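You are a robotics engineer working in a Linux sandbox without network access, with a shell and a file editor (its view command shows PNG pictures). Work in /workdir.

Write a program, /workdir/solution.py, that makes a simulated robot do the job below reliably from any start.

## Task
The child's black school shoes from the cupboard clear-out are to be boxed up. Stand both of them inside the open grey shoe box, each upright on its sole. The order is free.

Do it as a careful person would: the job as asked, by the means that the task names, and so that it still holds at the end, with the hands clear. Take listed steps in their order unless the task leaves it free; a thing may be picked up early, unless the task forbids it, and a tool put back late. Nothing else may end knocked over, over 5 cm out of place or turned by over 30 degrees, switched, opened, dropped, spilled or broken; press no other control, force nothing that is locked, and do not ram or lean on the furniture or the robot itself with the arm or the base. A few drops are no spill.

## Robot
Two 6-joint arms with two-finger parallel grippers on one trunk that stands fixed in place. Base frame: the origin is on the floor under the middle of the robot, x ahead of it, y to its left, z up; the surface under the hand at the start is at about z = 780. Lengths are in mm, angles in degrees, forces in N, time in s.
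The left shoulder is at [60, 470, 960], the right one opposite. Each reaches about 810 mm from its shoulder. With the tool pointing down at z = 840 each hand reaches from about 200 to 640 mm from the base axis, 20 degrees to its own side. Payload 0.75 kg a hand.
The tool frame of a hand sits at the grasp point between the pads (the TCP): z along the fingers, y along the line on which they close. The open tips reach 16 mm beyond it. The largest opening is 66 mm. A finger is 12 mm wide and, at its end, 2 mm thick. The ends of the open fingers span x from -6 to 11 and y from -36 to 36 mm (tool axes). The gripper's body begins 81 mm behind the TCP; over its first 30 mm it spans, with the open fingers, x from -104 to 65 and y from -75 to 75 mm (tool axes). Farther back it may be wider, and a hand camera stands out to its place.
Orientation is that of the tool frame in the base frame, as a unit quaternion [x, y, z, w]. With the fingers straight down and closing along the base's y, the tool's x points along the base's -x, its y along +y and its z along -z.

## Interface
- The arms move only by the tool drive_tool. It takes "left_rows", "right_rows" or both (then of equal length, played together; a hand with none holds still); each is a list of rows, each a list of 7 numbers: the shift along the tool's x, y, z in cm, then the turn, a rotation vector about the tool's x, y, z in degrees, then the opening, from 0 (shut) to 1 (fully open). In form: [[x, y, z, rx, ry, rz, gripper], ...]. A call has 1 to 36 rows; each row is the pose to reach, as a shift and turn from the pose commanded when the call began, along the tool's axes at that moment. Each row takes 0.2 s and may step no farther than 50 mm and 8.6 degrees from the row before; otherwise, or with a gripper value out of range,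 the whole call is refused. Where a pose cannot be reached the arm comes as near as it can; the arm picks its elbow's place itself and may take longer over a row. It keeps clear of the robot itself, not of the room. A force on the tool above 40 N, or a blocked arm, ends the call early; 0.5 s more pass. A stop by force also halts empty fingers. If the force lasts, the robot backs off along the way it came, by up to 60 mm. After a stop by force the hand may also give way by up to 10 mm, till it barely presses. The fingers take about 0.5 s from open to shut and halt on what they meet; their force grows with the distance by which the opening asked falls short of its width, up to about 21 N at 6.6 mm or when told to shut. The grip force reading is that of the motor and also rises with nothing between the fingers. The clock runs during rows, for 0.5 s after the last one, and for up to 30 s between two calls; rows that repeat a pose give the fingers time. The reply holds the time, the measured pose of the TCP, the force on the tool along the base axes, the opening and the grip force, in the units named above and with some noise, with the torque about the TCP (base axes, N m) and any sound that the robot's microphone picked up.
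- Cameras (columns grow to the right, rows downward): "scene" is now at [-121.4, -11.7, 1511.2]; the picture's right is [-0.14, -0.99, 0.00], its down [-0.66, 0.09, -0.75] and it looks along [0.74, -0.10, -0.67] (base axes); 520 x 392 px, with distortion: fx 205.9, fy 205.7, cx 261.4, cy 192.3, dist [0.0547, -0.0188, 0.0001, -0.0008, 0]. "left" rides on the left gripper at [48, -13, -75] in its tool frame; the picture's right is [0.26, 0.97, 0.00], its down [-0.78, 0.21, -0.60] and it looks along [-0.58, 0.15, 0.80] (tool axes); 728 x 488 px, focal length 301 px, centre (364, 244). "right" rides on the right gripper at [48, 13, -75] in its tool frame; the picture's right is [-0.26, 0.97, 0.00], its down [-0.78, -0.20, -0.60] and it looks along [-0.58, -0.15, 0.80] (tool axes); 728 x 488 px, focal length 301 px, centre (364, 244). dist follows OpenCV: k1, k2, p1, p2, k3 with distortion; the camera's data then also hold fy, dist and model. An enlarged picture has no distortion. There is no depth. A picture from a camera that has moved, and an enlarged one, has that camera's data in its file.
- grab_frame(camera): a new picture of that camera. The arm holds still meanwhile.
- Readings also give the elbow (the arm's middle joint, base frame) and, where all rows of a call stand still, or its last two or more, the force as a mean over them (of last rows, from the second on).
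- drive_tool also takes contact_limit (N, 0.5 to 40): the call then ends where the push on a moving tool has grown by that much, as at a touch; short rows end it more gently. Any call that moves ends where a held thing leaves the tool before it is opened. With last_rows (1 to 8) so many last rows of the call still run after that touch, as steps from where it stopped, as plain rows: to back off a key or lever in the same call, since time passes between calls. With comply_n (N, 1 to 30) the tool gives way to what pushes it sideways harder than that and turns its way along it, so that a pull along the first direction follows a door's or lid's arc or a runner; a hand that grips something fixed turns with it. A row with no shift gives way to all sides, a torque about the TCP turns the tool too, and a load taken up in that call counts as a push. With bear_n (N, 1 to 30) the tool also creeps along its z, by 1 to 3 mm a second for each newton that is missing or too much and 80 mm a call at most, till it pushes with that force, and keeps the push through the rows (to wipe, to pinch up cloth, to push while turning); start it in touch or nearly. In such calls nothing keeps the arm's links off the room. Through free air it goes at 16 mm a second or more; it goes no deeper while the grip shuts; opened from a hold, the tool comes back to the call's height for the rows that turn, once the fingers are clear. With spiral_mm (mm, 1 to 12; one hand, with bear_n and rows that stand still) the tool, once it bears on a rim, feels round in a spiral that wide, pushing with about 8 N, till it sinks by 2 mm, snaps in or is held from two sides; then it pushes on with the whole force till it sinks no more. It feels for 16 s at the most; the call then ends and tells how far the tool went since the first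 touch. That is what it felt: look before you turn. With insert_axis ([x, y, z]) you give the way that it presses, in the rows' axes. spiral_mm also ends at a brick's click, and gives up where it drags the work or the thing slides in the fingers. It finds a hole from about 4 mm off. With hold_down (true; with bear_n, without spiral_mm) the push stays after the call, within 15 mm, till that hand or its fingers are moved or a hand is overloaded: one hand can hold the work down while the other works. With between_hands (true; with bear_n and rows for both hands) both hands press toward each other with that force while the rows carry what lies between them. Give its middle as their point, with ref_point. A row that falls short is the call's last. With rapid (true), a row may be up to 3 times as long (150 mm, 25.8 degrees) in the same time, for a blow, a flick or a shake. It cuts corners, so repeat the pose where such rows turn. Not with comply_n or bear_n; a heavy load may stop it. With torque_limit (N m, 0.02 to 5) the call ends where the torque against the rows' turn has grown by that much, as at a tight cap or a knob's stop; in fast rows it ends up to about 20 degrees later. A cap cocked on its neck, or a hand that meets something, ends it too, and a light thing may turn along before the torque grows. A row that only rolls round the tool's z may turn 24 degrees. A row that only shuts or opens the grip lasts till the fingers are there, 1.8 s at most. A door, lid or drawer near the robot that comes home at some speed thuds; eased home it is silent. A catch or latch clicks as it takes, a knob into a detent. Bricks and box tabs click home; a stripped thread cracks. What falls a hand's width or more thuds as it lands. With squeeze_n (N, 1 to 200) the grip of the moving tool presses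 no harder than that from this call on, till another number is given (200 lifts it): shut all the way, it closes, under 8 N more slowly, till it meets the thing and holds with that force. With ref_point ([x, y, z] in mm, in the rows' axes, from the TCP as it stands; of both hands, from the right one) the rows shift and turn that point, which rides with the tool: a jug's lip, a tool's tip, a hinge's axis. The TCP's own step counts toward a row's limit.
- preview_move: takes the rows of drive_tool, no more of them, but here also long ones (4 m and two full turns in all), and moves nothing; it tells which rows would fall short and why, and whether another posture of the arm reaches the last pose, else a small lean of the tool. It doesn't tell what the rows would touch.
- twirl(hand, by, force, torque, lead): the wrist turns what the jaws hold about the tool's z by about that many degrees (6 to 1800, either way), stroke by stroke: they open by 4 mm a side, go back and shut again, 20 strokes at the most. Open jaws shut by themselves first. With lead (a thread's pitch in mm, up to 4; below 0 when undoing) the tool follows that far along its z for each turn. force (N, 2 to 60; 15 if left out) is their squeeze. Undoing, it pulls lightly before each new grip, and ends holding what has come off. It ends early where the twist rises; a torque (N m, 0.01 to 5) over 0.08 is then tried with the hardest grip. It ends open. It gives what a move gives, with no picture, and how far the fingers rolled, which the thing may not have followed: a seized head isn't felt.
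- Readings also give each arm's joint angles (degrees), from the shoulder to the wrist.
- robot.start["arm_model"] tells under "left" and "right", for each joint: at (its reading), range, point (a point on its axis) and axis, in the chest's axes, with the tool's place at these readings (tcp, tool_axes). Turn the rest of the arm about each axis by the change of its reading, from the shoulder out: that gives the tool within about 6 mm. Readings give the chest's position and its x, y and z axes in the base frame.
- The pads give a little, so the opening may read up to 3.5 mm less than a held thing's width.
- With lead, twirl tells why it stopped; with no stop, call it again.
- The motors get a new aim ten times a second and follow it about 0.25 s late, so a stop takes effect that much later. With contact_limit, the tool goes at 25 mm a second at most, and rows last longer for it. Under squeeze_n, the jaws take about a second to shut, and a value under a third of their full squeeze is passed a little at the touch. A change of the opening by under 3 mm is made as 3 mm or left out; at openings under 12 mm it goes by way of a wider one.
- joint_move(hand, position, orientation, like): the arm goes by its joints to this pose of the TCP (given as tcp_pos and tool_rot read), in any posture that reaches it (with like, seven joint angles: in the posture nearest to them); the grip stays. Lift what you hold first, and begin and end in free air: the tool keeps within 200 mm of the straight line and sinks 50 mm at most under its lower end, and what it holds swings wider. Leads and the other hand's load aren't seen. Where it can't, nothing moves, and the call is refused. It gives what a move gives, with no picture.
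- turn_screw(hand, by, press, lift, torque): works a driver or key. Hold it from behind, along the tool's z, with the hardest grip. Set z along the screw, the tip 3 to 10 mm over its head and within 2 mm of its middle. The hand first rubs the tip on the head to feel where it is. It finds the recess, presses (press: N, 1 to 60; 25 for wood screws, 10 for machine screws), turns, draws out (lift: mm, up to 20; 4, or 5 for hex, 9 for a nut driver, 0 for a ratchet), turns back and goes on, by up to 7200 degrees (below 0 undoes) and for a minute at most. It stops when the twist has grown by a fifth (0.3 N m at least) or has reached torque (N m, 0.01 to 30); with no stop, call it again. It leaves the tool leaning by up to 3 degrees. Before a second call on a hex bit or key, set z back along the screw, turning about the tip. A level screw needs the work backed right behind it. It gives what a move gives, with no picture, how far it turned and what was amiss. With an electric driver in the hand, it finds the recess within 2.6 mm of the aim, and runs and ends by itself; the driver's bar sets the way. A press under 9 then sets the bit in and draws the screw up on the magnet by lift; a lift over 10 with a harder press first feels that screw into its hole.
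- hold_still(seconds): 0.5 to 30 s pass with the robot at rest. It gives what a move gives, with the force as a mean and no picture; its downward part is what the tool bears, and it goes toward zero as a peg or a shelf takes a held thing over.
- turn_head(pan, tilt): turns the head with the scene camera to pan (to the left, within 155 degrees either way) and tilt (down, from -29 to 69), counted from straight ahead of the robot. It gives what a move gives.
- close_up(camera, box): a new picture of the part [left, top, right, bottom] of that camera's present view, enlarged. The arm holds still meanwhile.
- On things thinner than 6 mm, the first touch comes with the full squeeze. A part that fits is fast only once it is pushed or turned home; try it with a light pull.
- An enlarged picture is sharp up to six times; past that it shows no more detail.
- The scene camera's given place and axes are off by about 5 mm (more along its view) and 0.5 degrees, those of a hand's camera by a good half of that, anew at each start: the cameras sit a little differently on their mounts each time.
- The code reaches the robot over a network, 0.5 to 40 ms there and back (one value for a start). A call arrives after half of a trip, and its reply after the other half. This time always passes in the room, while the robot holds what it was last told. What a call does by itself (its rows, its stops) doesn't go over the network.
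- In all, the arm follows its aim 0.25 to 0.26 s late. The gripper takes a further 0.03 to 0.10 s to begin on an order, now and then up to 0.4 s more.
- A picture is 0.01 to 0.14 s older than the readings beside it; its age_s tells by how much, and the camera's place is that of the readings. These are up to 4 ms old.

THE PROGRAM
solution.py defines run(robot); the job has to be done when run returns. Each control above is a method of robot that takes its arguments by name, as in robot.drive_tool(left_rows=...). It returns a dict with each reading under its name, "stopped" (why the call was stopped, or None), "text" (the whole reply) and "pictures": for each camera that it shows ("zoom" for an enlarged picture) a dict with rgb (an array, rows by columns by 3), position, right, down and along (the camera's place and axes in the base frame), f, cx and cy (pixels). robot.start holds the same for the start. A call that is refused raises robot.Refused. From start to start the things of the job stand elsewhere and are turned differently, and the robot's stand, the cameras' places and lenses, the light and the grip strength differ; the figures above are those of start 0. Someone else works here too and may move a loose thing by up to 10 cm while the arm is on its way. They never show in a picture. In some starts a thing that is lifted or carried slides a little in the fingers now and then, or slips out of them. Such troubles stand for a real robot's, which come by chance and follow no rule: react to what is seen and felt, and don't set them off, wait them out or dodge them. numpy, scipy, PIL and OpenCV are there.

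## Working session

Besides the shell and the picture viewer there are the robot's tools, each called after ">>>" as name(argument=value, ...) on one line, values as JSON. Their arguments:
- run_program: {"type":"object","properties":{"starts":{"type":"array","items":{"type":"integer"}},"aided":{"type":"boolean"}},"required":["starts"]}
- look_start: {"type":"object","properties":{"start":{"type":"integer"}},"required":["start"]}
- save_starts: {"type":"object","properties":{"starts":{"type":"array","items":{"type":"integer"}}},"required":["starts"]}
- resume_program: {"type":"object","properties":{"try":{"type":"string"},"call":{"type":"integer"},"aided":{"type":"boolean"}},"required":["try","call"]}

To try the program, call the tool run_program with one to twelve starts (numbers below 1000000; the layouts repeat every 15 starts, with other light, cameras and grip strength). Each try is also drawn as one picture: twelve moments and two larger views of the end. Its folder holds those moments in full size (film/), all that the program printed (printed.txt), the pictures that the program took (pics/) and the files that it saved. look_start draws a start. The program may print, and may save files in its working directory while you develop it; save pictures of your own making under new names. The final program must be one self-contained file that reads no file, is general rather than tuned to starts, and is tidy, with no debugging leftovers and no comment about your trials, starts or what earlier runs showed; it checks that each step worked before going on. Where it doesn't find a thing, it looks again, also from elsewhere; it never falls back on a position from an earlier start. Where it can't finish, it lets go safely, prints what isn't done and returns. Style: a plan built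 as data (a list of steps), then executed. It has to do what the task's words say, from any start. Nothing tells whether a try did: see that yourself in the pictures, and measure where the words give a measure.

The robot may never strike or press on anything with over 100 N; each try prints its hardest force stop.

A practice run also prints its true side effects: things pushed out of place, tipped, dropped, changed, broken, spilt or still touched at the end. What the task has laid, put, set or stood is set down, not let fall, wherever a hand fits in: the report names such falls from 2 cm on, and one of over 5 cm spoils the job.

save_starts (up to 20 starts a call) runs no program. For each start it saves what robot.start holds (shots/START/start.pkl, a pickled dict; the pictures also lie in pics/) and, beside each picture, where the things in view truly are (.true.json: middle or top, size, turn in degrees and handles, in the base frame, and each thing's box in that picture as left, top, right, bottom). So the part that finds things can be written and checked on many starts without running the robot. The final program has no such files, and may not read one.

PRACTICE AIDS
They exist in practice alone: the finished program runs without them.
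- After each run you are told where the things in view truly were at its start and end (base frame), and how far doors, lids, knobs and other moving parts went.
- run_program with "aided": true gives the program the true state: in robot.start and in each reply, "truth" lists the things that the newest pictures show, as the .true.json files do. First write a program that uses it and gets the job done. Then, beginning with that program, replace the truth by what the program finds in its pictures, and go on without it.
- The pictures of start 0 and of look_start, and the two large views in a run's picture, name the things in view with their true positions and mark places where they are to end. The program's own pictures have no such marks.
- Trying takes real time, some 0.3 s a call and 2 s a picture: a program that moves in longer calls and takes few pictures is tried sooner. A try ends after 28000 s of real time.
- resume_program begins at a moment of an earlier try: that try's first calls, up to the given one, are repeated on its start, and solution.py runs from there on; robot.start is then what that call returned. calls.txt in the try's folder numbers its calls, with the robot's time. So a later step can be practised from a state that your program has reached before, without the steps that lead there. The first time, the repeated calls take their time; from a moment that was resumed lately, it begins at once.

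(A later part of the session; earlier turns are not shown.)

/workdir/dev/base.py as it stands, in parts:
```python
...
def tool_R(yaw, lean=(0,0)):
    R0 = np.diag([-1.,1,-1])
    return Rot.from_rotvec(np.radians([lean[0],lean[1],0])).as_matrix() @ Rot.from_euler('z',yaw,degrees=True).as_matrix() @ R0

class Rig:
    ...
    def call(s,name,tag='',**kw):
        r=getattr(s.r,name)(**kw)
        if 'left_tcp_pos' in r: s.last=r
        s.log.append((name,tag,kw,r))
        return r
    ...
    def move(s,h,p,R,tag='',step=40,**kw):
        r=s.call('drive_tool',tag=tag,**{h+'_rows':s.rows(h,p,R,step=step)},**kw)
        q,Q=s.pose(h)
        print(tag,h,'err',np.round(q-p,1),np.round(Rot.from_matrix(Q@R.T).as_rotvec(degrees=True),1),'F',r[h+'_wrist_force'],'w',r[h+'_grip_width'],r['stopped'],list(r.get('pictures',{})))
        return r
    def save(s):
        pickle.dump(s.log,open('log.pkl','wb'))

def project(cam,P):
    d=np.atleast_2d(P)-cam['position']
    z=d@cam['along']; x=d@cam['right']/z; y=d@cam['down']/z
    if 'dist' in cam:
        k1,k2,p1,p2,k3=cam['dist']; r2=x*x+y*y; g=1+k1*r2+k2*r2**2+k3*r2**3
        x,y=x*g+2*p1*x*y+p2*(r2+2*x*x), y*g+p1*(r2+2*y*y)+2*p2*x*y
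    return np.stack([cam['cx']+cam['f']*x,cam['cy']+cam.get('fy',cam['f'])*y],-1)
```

>>> run_program(starts=[0], aided=true)

```text
start 0: the program ran to its end; ended at 36 s after 28 calls; force stops 0; side effects: none; picture: runs/002_start0/film.png
truly, at the start (base frame, mm): school shoe middle [385.0, 275.0, 815.0], turned 169.0 degrees; shoe box top [410.0, -41.0, 784.0], turned -99.0 degrees; school shoe middle [350.0, -331.0, 815.0], turned 150.0 degrees; shoe box middle [410.0, -41.0, 838.0], turned -99.0 degrees; trainer middle [645.0, -346.0, 836.0], turned 179.0 degrees; trainer middle [645.0, -459.0, 836.0], turned -178.0 degrees
truly, at the end (base frame, mm): school shoe middle [385.0, 275.0, 815.0], turned 169.0 degrees; shoe box top [410.0, -41.0, 784.0], turned -99.0 degrees; school shoe middle [350.0, -331.0, 815.0], turned 150.0 degrees; shoe box middle [410.0, -41.0, 838.0], turned -99.0 degrees; trainer middle [645.0, -346.0, 836.0], turned 179.0 degrees; trainer middle [645.0, -459.0, 836.0], turned -178.0 degrees; charity box middle [790.0, 220.0, 865.0], turned -90.0 degrees; smooth leather loafer middle [650.0, -591.0, 823.0], turned 179.0 degrees
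t_tool_rot: [-0.001, 1.0, -0.004, -0.004]
right_wrist_force: [2.3, 0.0, 1.5]
right_torque: [0.08, 0.13, 0.01]
right_grip_width: 66.0
right_finger_force: 0.1
right_joint angles: [30.0, 8.8, 0.0, 84.1, -0.2, 87.9, 29.9]
right_elbow: [151.0, -418.0, 1246.7]
left joints allow a turn about the tool's z of: [170.0, -180.0]
chest position: [-0.1, -0.1, 959.9]
chest axes: [[1.0, 0.0, 0.0], [0.0, 1.0, 0.0], [0.0, 0.0, 1.0]]
head pan, tilt: [-7.8, 41.8]
park right err [-1.1 -0.8 -1.8] [0.7 0.  0.1] F [8.5, -3.7, 3.5] w 66.0 None []
taken
dict_keys(['stopped', 'text', 'taken', 'truth', 'pictures'])
5.81 times; it has an f, cx and cy of its own {'position': array([-121.4,  -11.7, 1511.2]), 'right': array([-0.1356, -0.9908,  0.    ]), 'down': array([-0.6608,  0.0904, -0.7451]), 'along': array([ 0.7382, -0.101 , -0.6669]), 'f': 1195.5, 'cx': 780.6, 'cy': -112.3, 'age_s': 0.05, 'rgb': (392, 520, 3)}
5.85 times; it has an f, cx and cy of its own {'position': array([-121.4,  -11.7, 1511.2]), 'right': array([-0.1356, -0.9908,  0.    ]), 'down': array([-0.6608,  0.0904, -0.7451]), 'along': array([ 0.7382, -0.101 , -0.6669]), 'f': 1204.7, 'cx': -96.5, 'cy': -55.3, 'age_s': 0.023, 'rgb': (392, 520, 3)}
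3.74 times; it has an f, cx and cy of its own {'position': array([-121.4,  -11.7, 1511.2]), 'right': array([-0.1356, -0.9908,  0.    ]), 'down': array([-0.6608,  0.0904, -0.7451]), 'along': array([ 0.7382, -0.101 , -0.6669]), 'f': 770.1, 'cx': 301.6, 'cy': 65.5, 'age_s': 0.03, 'rgb': (392, 520, 3)}
view left err [-4.6  0.4  0.8] [ 0.5  0.2 -0.1] F [-10.0, 7.5, -0.1] w 66.0 None []
view left err [-0.4 -0.1  1.8] [ 0.2 -0.1 -0.7] F [-11.2, 5.7, 0.2] w 66.0 None []
view left err [ 1.8 -0.5  0.2] [-0.2 -0.1  0.3] F [-0.4, -0.9, 3.2] w 66.0 None []
back left err [ 1.5 -0.3 -0.6] [-0.2 -0.1  0.9] F [-2.4, 1.5, -0.9] w 66.0 None []
view left err [ 1.7  1.  -0.7] [ 0.  -0.2 -0.1] F [2.7, -1.2, 1.0] w 66.0 None []
view left err [-2.4  0.2 -1.8] [ 0.3  0.7 -0.4] F [-3.8, 2.0, -2.1] w 66.0 None []
view right err [-3.1 -4.6  3.7] [-0.3 -0.1 -0.1] F [-10.9, -6.4, -0.9] w 66.0 None []
view right err [ 3.7  1.7 -2.1] [-0.3  0.1 -0.3] F [-11.5, -6.6, -1.6] w 66.0 None []
view right err [ 2.6  3.5 -3.6] [-0.   0.2  0.5] F [9.3, 5.5, 0.8] w 66.0 None []
back right err [-0.4 -0.1 -2.8] [0.  0.3 0.7] F [13.9, 7.5, -2.0] w 66.0 None []
view right err [-1.7 -1.  -2.4] [-0.3  0.6 -0.6] F [7.7, 2.1, -6.1] w 66.0 None []
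view right err [-0.1 -0.9 -0.3] [-0.1 -0.1  0.3] F [5.5, 2.6, -4.6] w 66.0 None []
```

```bash
cd /workdir; ls -R runs/002_start0 | head -80; cat runs/002_start0/printed.txt | head -50; cat runs/002_start0/calls.txt
```

```text
runs/002_start0:
calls.txt
film
film.png
log.pkl
pics
printed.txt
solution.py

runs/002_start0/film:
00_0s.png
01_5s.png
02_5s.png
03_5s.png
04_12s.png
05_12s.png
06_19s.png
07_19s.png
08_25s.png
09_32s.png
10_32s.png
11_36s.png

runs/002_start0/pics:
000_left.json
000_left.png
000_right.json
000_right.png
000_scene.json
000_scene.png
004_scene.json
004_scene.png
005_zoom.json
005_zoom.png
006_zoom.json
006_zoom.png
007_zoom.json
007_zoom.png
009_left.json
009_left.png
011_left.json
011_left.png
014_left.json
014_left.png
018_left.json
018_left.png
020_left.json
020_left.png
022_right.json
022_right.png
025_right.json
025_right.png
027_right.json
027_right.png
031_right.json
031_right.png
033_right.json
033_right.png
[{'name': 'school shoe', 'centre': [385.0, 275.0, 815.0], 'size': [206.0, 86.0, 70.0], 'yaw': 169.0, 'tilt': 0, 'foot_top_z': [780.0, 850.0]}, {'name': 'shoe box', 'top': [410.0, -41.0, 784.0], 'size': [304.0, 184.0], 'yaw': -99.0}, {'name': 'school shoe', 'centre': [350.0, -331.0, 815.0], 'size': [206.0, 86.0, 70.0], 'yaw': 150.0, 'tilt': 0, 'foot_top_z': [780.0, 850.0]}, {'name': 'shoe box', 'centre': [410.0, -41.0, 838.0], 'size': [311.0, 191.0, 116.0], 'yaw': -99.0, 'tilt': 0, 'foot_top_z': [780.0, 896.0]}, {'name': 'trainer', 'centre': [645.0, -346.0, 836.0], 'size': [274.0, 101.0, 113.0], 'yaw': 179.0, 'tilt': 0, 'foot_top_z': [780.0, 893.0]}, {'name': 'trainer', 'centre': [645.0, -459.0, 836.0], 'size': [274.0, 101.0, 113.0], 'yaw': -178.0, 'tilt': 0, 'foot_top_z': [780.0, 893.0]}]
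park left err [ 1.1  0.7 -3.5] [-1.  -0.3  0.1] F [10.1, -0.6, 4.7] w 66.0 None []
t: 2.9
left_tcp_pos: [231.1, 480.7, 1076.5]
left_tool_rot: [-0.001, 1.0, -0.009, 0.003]
left_wrist_force: [10.1, -0.6, 4.7]
left_torque: [0.11, -0.43, 0.03]
left_grip_width: 66.0
left_finger_force: 0.0
left_joint angles: [-4.8, -35.8, 0.0, 118.5, 1.0, 97.0, -4.6]
left_elbow: [-66.9, 459.0, 1237.8]
right_tcp_pos: [408.1, -269.5, 1032.7]
right_tool_rot: [-0.001, 1.0, -0.004, -0.004]
right_wrist_force: [2.3, 0.0, 1.5]
right_torque: [0.08, 0.13, 0.01]
right_grip_width: 66.0
right_finger_force: 0.1
right_joint angles: [30.0, 8.8, 0.0, 84.1, -0.2, 87.9, 29.9]
right_elbow: [151.0, -418.0, 1246.7]
left joints allow a turn about the tool's z of: [170.0, -180.0]
chest position: [-0.1, -0.1, 959.9]
chest axes: [[1.0, 0.0, 0.0], [0.0, 1.0, 0.0], [0.0, 0.0, 1.0]]
head pan, tilt: [-7.8, 41.8]
park right err [-1.1 -0.8 -1.8] [0.7 0.  0.1] F [8.5, -3.7, 3.5] w 66.0 None []
taken
dict_keys(['stopped', 'text', 'taken', 'truth', 'pictures'])
5.81 times; it has an f, cx and cy of its own {'position': array([-121.4,  -11.7, 1511.2]), 'right': array([-0.1356, -0.9908,  0.    ]), 'down': array([-0.6608,  0.0904, -0.7451]), 'along': array([ 0.7382, -0.101 , -0.6669]), 'f': 1195.5, 'cx': 780.6, 'cy': -112.3, 'age_s': 0.05, 'rgb': (392, 520, 3)}
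5.85 times; it has an f, cx and cy of its own {'position': array([-121.4,  -11.7, 1511.2]), 'right': array([-0.1356, -0.9908,  0.    ]), 'down': array([-0.6608,  0.0904, -0.7451]), 'along': array([ 0.7382, -0.101 , -0.6669]), 'f': 1204.7, 'cx': -96.5, 'cy': -55.3, 'age_s': 0.023, 'rgb': (392, 520, 3)}
3.74 times; it has an f, cx and cy of its own {'position': array([-121.4,  -11.7, 1511.2]), 'right': array([-0.1356, -0.9908,  0.    ]), 'down': array([-0.6608,  0.0904, -0.7451]), 'along': array([ 0.7382, -0.101 , -0.6669]), 'f': 770.1, 'cx': 301.6, 'cy': 65.5, 'age_s': 0.03, 'rgb': (392, 520, 3)}
view left err [-4.6  0.4  0.8] [ 0.5  0.2 -0.1] F [-10.0, 7.5, -0.1] w 66.0 None []
view left err [-0.4 -0.1  1.8] [ 0.2 -0.1 -0.7] F [-11.2, 5.7, 0.2] w 66.0 None []
view left err [ 1.8 -0.5  0.2] [-0.2 -0.1  0.3] F [-0.4, -0.9, 3.2] w 66.0 None []
back left err [ 1.5 -0.3 -0.6] [-0.2 -0.1  0.9] F [-2.4, 1.5, -0.9] w 66.0 None []
view left err [ 1.7  1.  -0.7] [ 0.  -0.2 -0.1] F [2.7, -1.2, 1.0] w 66.0 None []
view left err [-2.4  0.2 -1.8] [ 0.3  0.7 -0.4] F [-3.8, 2.0, -2.1] w 66.0 None []
view right err [-3.1 -4.6  3.7] [-0.3 -0.1 -0.1] F [-10.9, -6.4, -0.9] w 66.0 None []
view right err [ 3.7  1.7 -2.1] [-0.3  0.1 -0.3] F [-11.5, -6.6, -1.6] w 66.0 None []
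view right err [ 2.6  3.5 -3.6] [-0.   0.2  0.5] F [9.3, 5.5, 0.8] w 66.0 None []
back right err [-0.4 -0.1 -2.8] [0.  0.3 0.7] F [13.9, 7.5, -2.0] w 66.0 None []
view right err [-1.7 -1.  -2.4] [-0.3  0.6 -0.6] F [7.7, 2.1, -6.1] w 66.0 None []
view right err [-0.1 -0.9 -0.3] [-0.1 -0.1  0.3] F [5.5, 2.6, -4.6] w 66.0 None []
1 2.9 s drive_tool
2 5.2 s drive_tool
3 5.2 s grab_frame
4 5.3 s close_up
5 5.3 s close_up
6 5.4 s close_up
7 7.5 s drive_tool
8 7.5 s grab_frame
9 9.9 s drive_tool
10 9.9 s grab_frame
11 12.3 s drive_tool
12 12.3 s grab_frame
13 16.3 s drive_tool
14 18.6 s drive_tool
15 18.6 s grab_frame
16 20.9 s drive_tool
17 20.9 s grab_frame
18 23.1 s drive_tool
19 23.1 s grab_frame
20 25.5 s drive_tool
21 25.5 s grab_frame
22 27.9 s drive_tool
23 27.9 s grab_frame
24 31.8 s drive_tool
25 34.2 s drive_tool
26 34.2 s grab_frame
27 36.4 s drive_tool
28 36.4 s grab_frame
```

View /workdir/runs/002_start0/film.png

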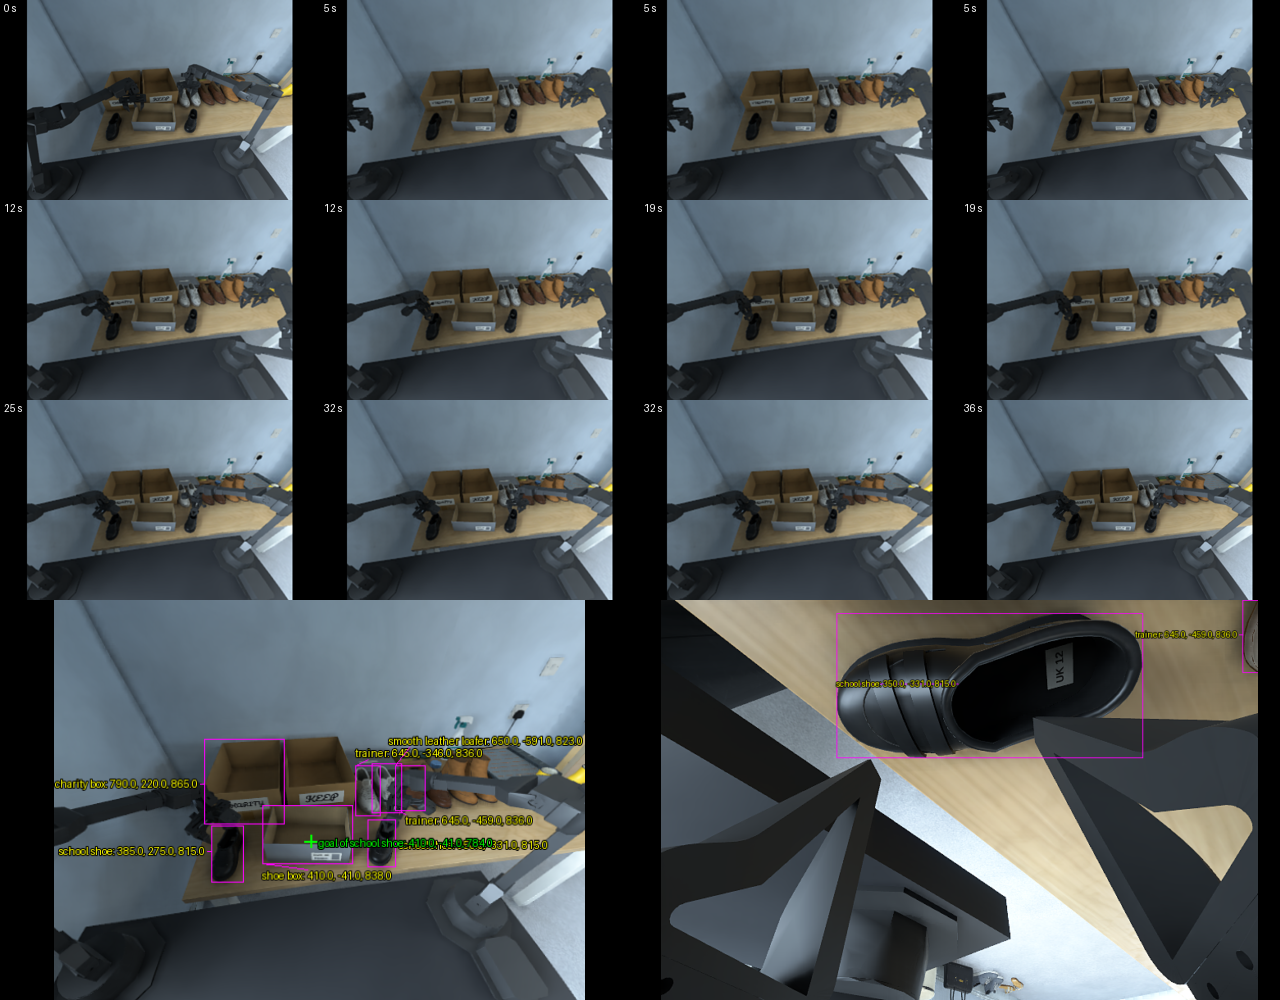

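```bash
cd /workdir; python3 -c "
import cv2,numpy as np,glob
d='runs/002_start0/pics/'
def gm(im,g=0.6): return (255*(im/255.)**g).astype(np.uint8)
ims=[gm(cv2.imread(d+f)) for f in ['004_scene.png','005_zoom.png','006_zoom.png','007_zoom.png']]
cv2.imwrite('dev/a.png',cv2.resize(np.vstack([np.hstack(ims[:2]),np.hstack(ims[2:])]),None,fx=1.4,fy=1.4,interpolation=cv2.INTER_CUBIC))
fs=sorted(glob.glob(d+'*left.png'))[1:]+sorted(glob.glob(d+'*right.png'))[1:]
ims=[gm(cv2.imread(f)) for f in fs]
cv2.imwrite('dev/b.png',np.vstack([np.hstack([ims[i],ims[i+5]]) for i in (0,1,3)]))
"
```

```text
(no output)
```

View /workdir/dev/a.png

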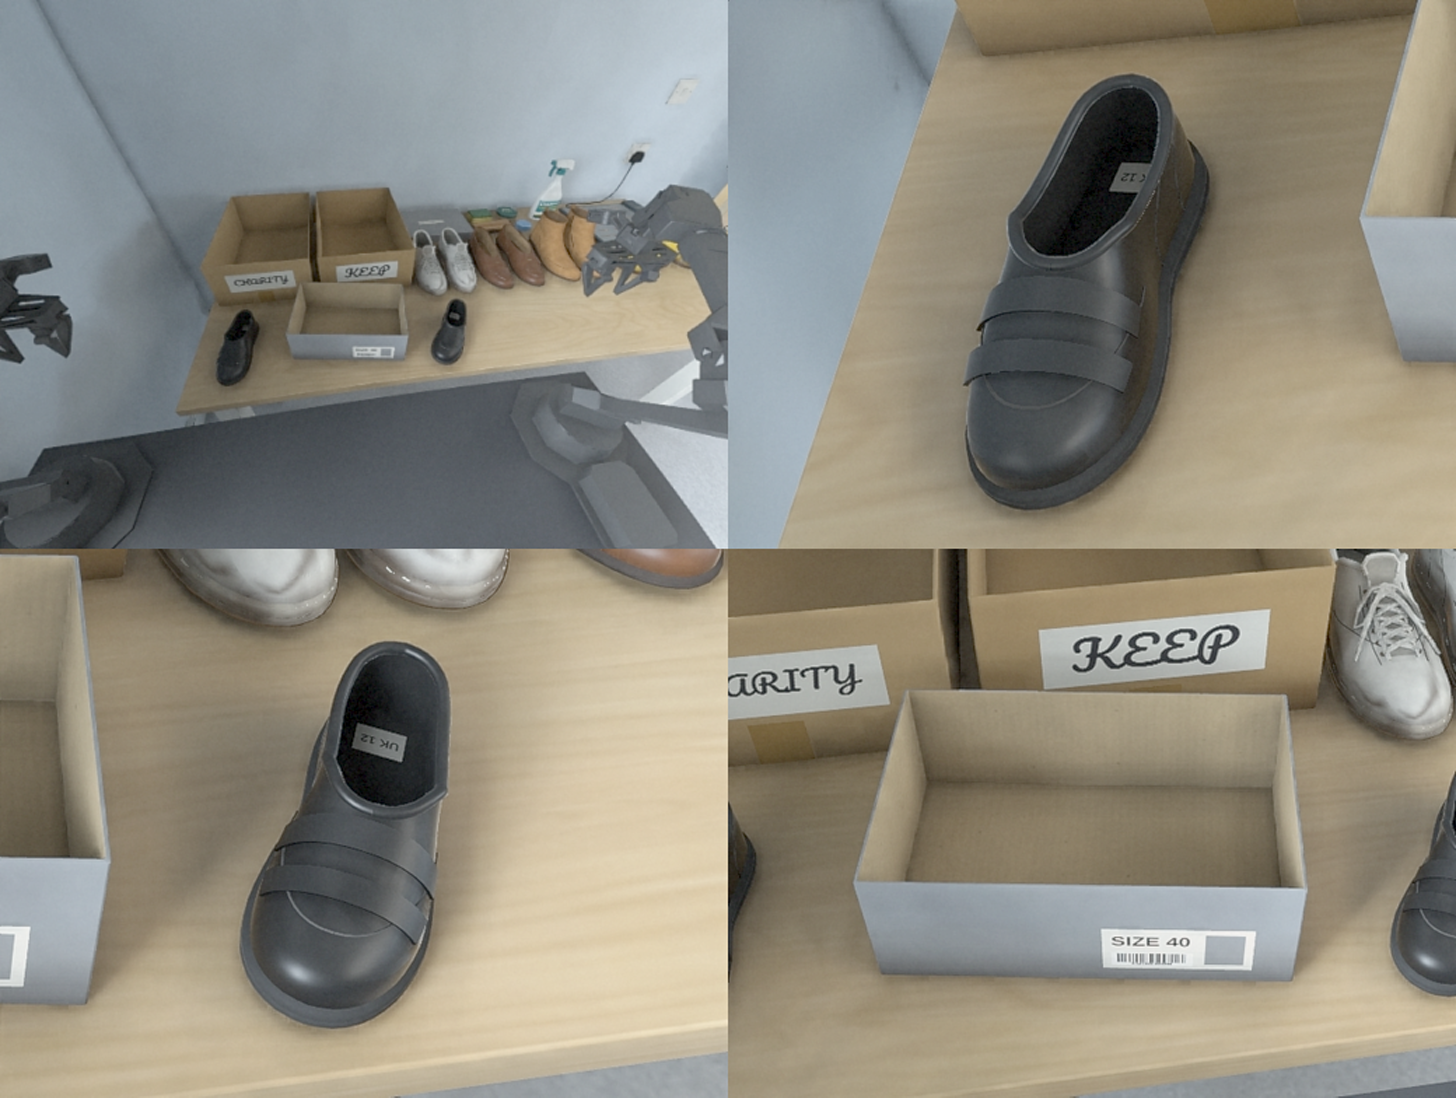

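View /workdir/dev/b.png

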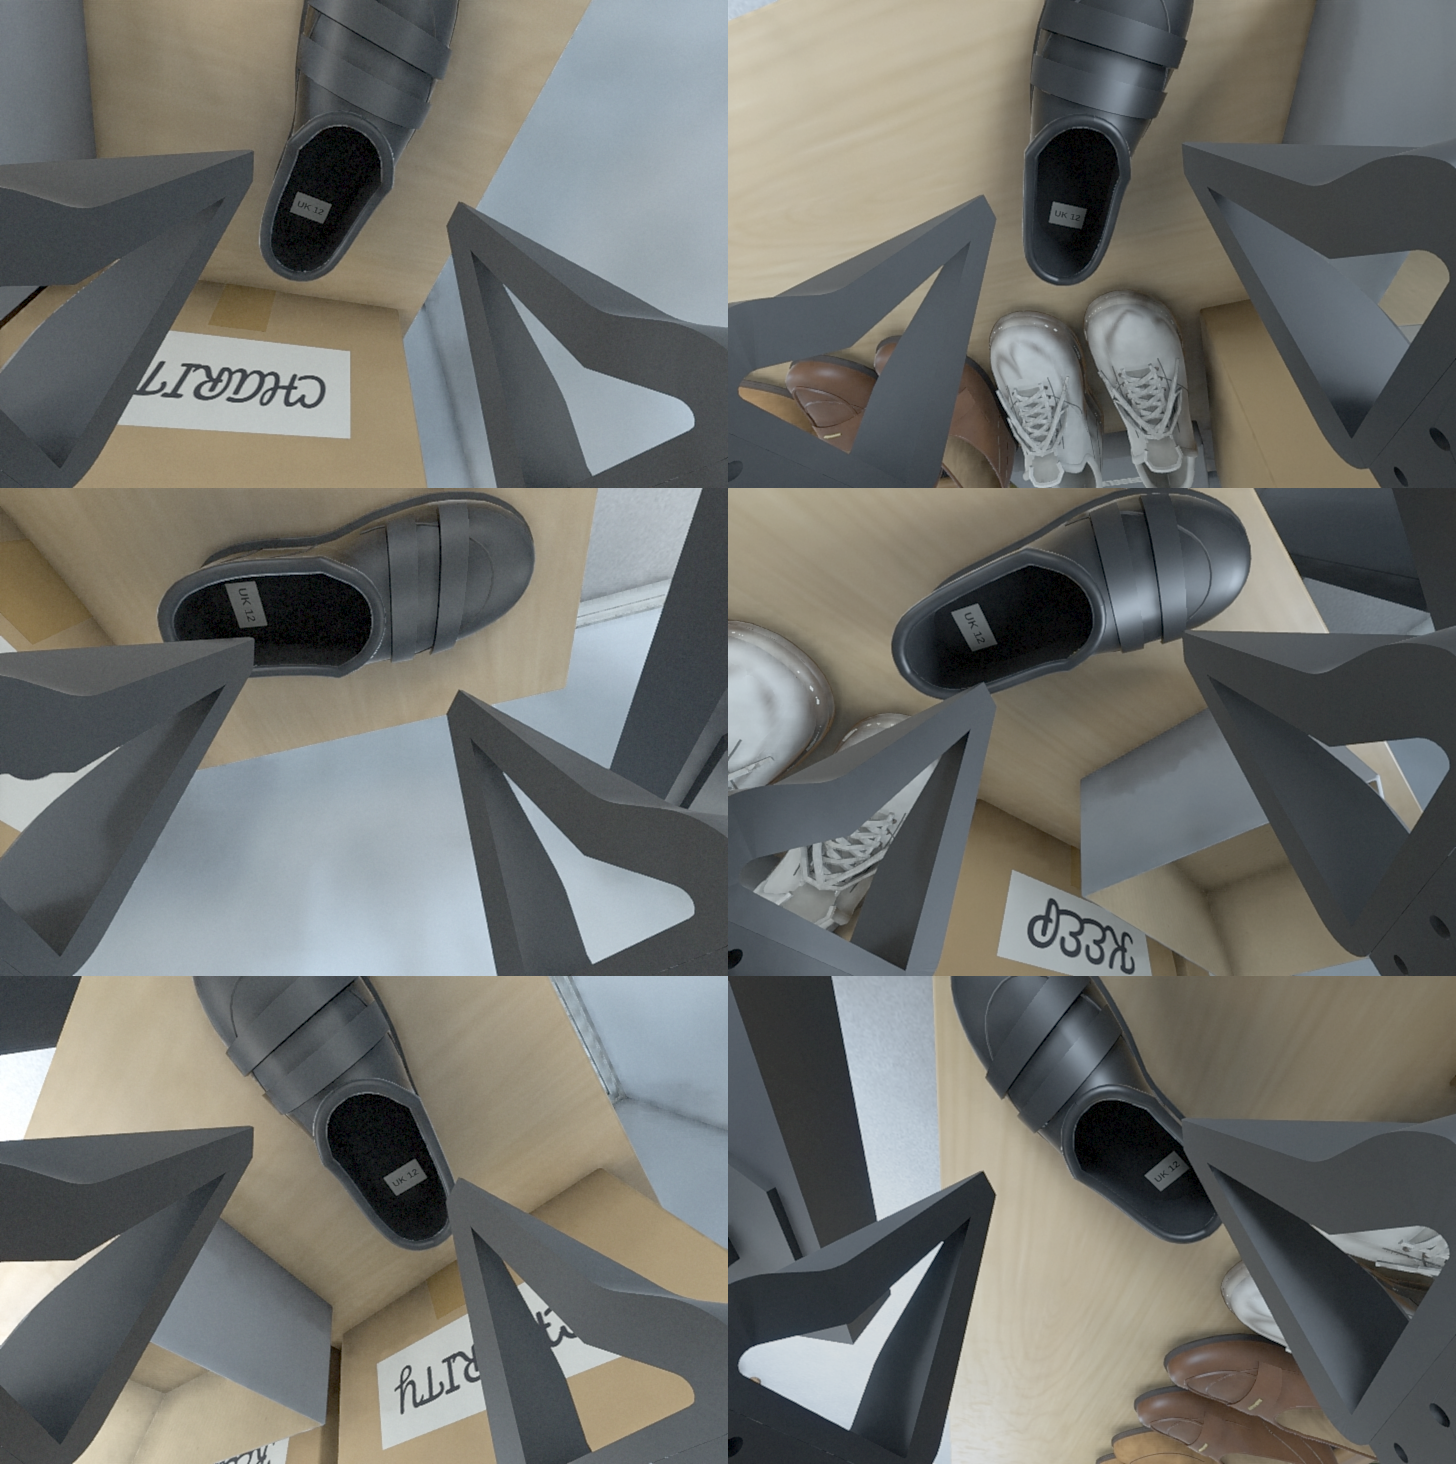

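```bash
cd /workdir; cat dev/base.py > solution.py; cat >> solution.py <<'EOF'

def run(robot):
    g=Rig(robot)
    things=robot.start['truth']
    g.log.append(('start','',{},robot.start))
    shoes=[t for t in things if t['name']=='school shoe']
    box=[t for t in things if t['name']=='shoe box' and 'centre' in t][0]
    g.move('left',[230,480,1080],tool_R(0),'park')
    g.move('right',[200,-620,1080],tool_R(0),'park')
    r=g.call('grab_frame',camera='scene')
    cam=r['pictures']['scene']
    for t in shoes+[box]:
        c=np.array(t['centre'])
        u=project(cam,c)[0]; w=cam['f']*(190 if t is not box else 300)/((c-cam['position'])@cam['along'])
        r=g.call('close_up',tag=t['name'],camera='scene',box=[int(u[0]-w),int(u[1]-w*.75),int(u[0]+w),int(u[1]+w*.75)])
    for h,t in zip(['left','right'],sorted(shoes,key=lambda t:-t['centre'][1])):
        c=np.array(t['centre'])
        for yaw,back,up in ((0,0,150),(50,20,140),(-50,20,140)):
            R=tool_R(yaw)
            p=c+R@np.array([back,0,-up])
            g.move(h,p+[0,0,0],R,'view')
            g.call('grab_frame',tag='view',camera=h)
        g.move(h,[230,480,1080] if h=='left' else [200,-620,1080],tool_R(0),'park')
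    g.save()
EOF
```

```text
(no output)
```

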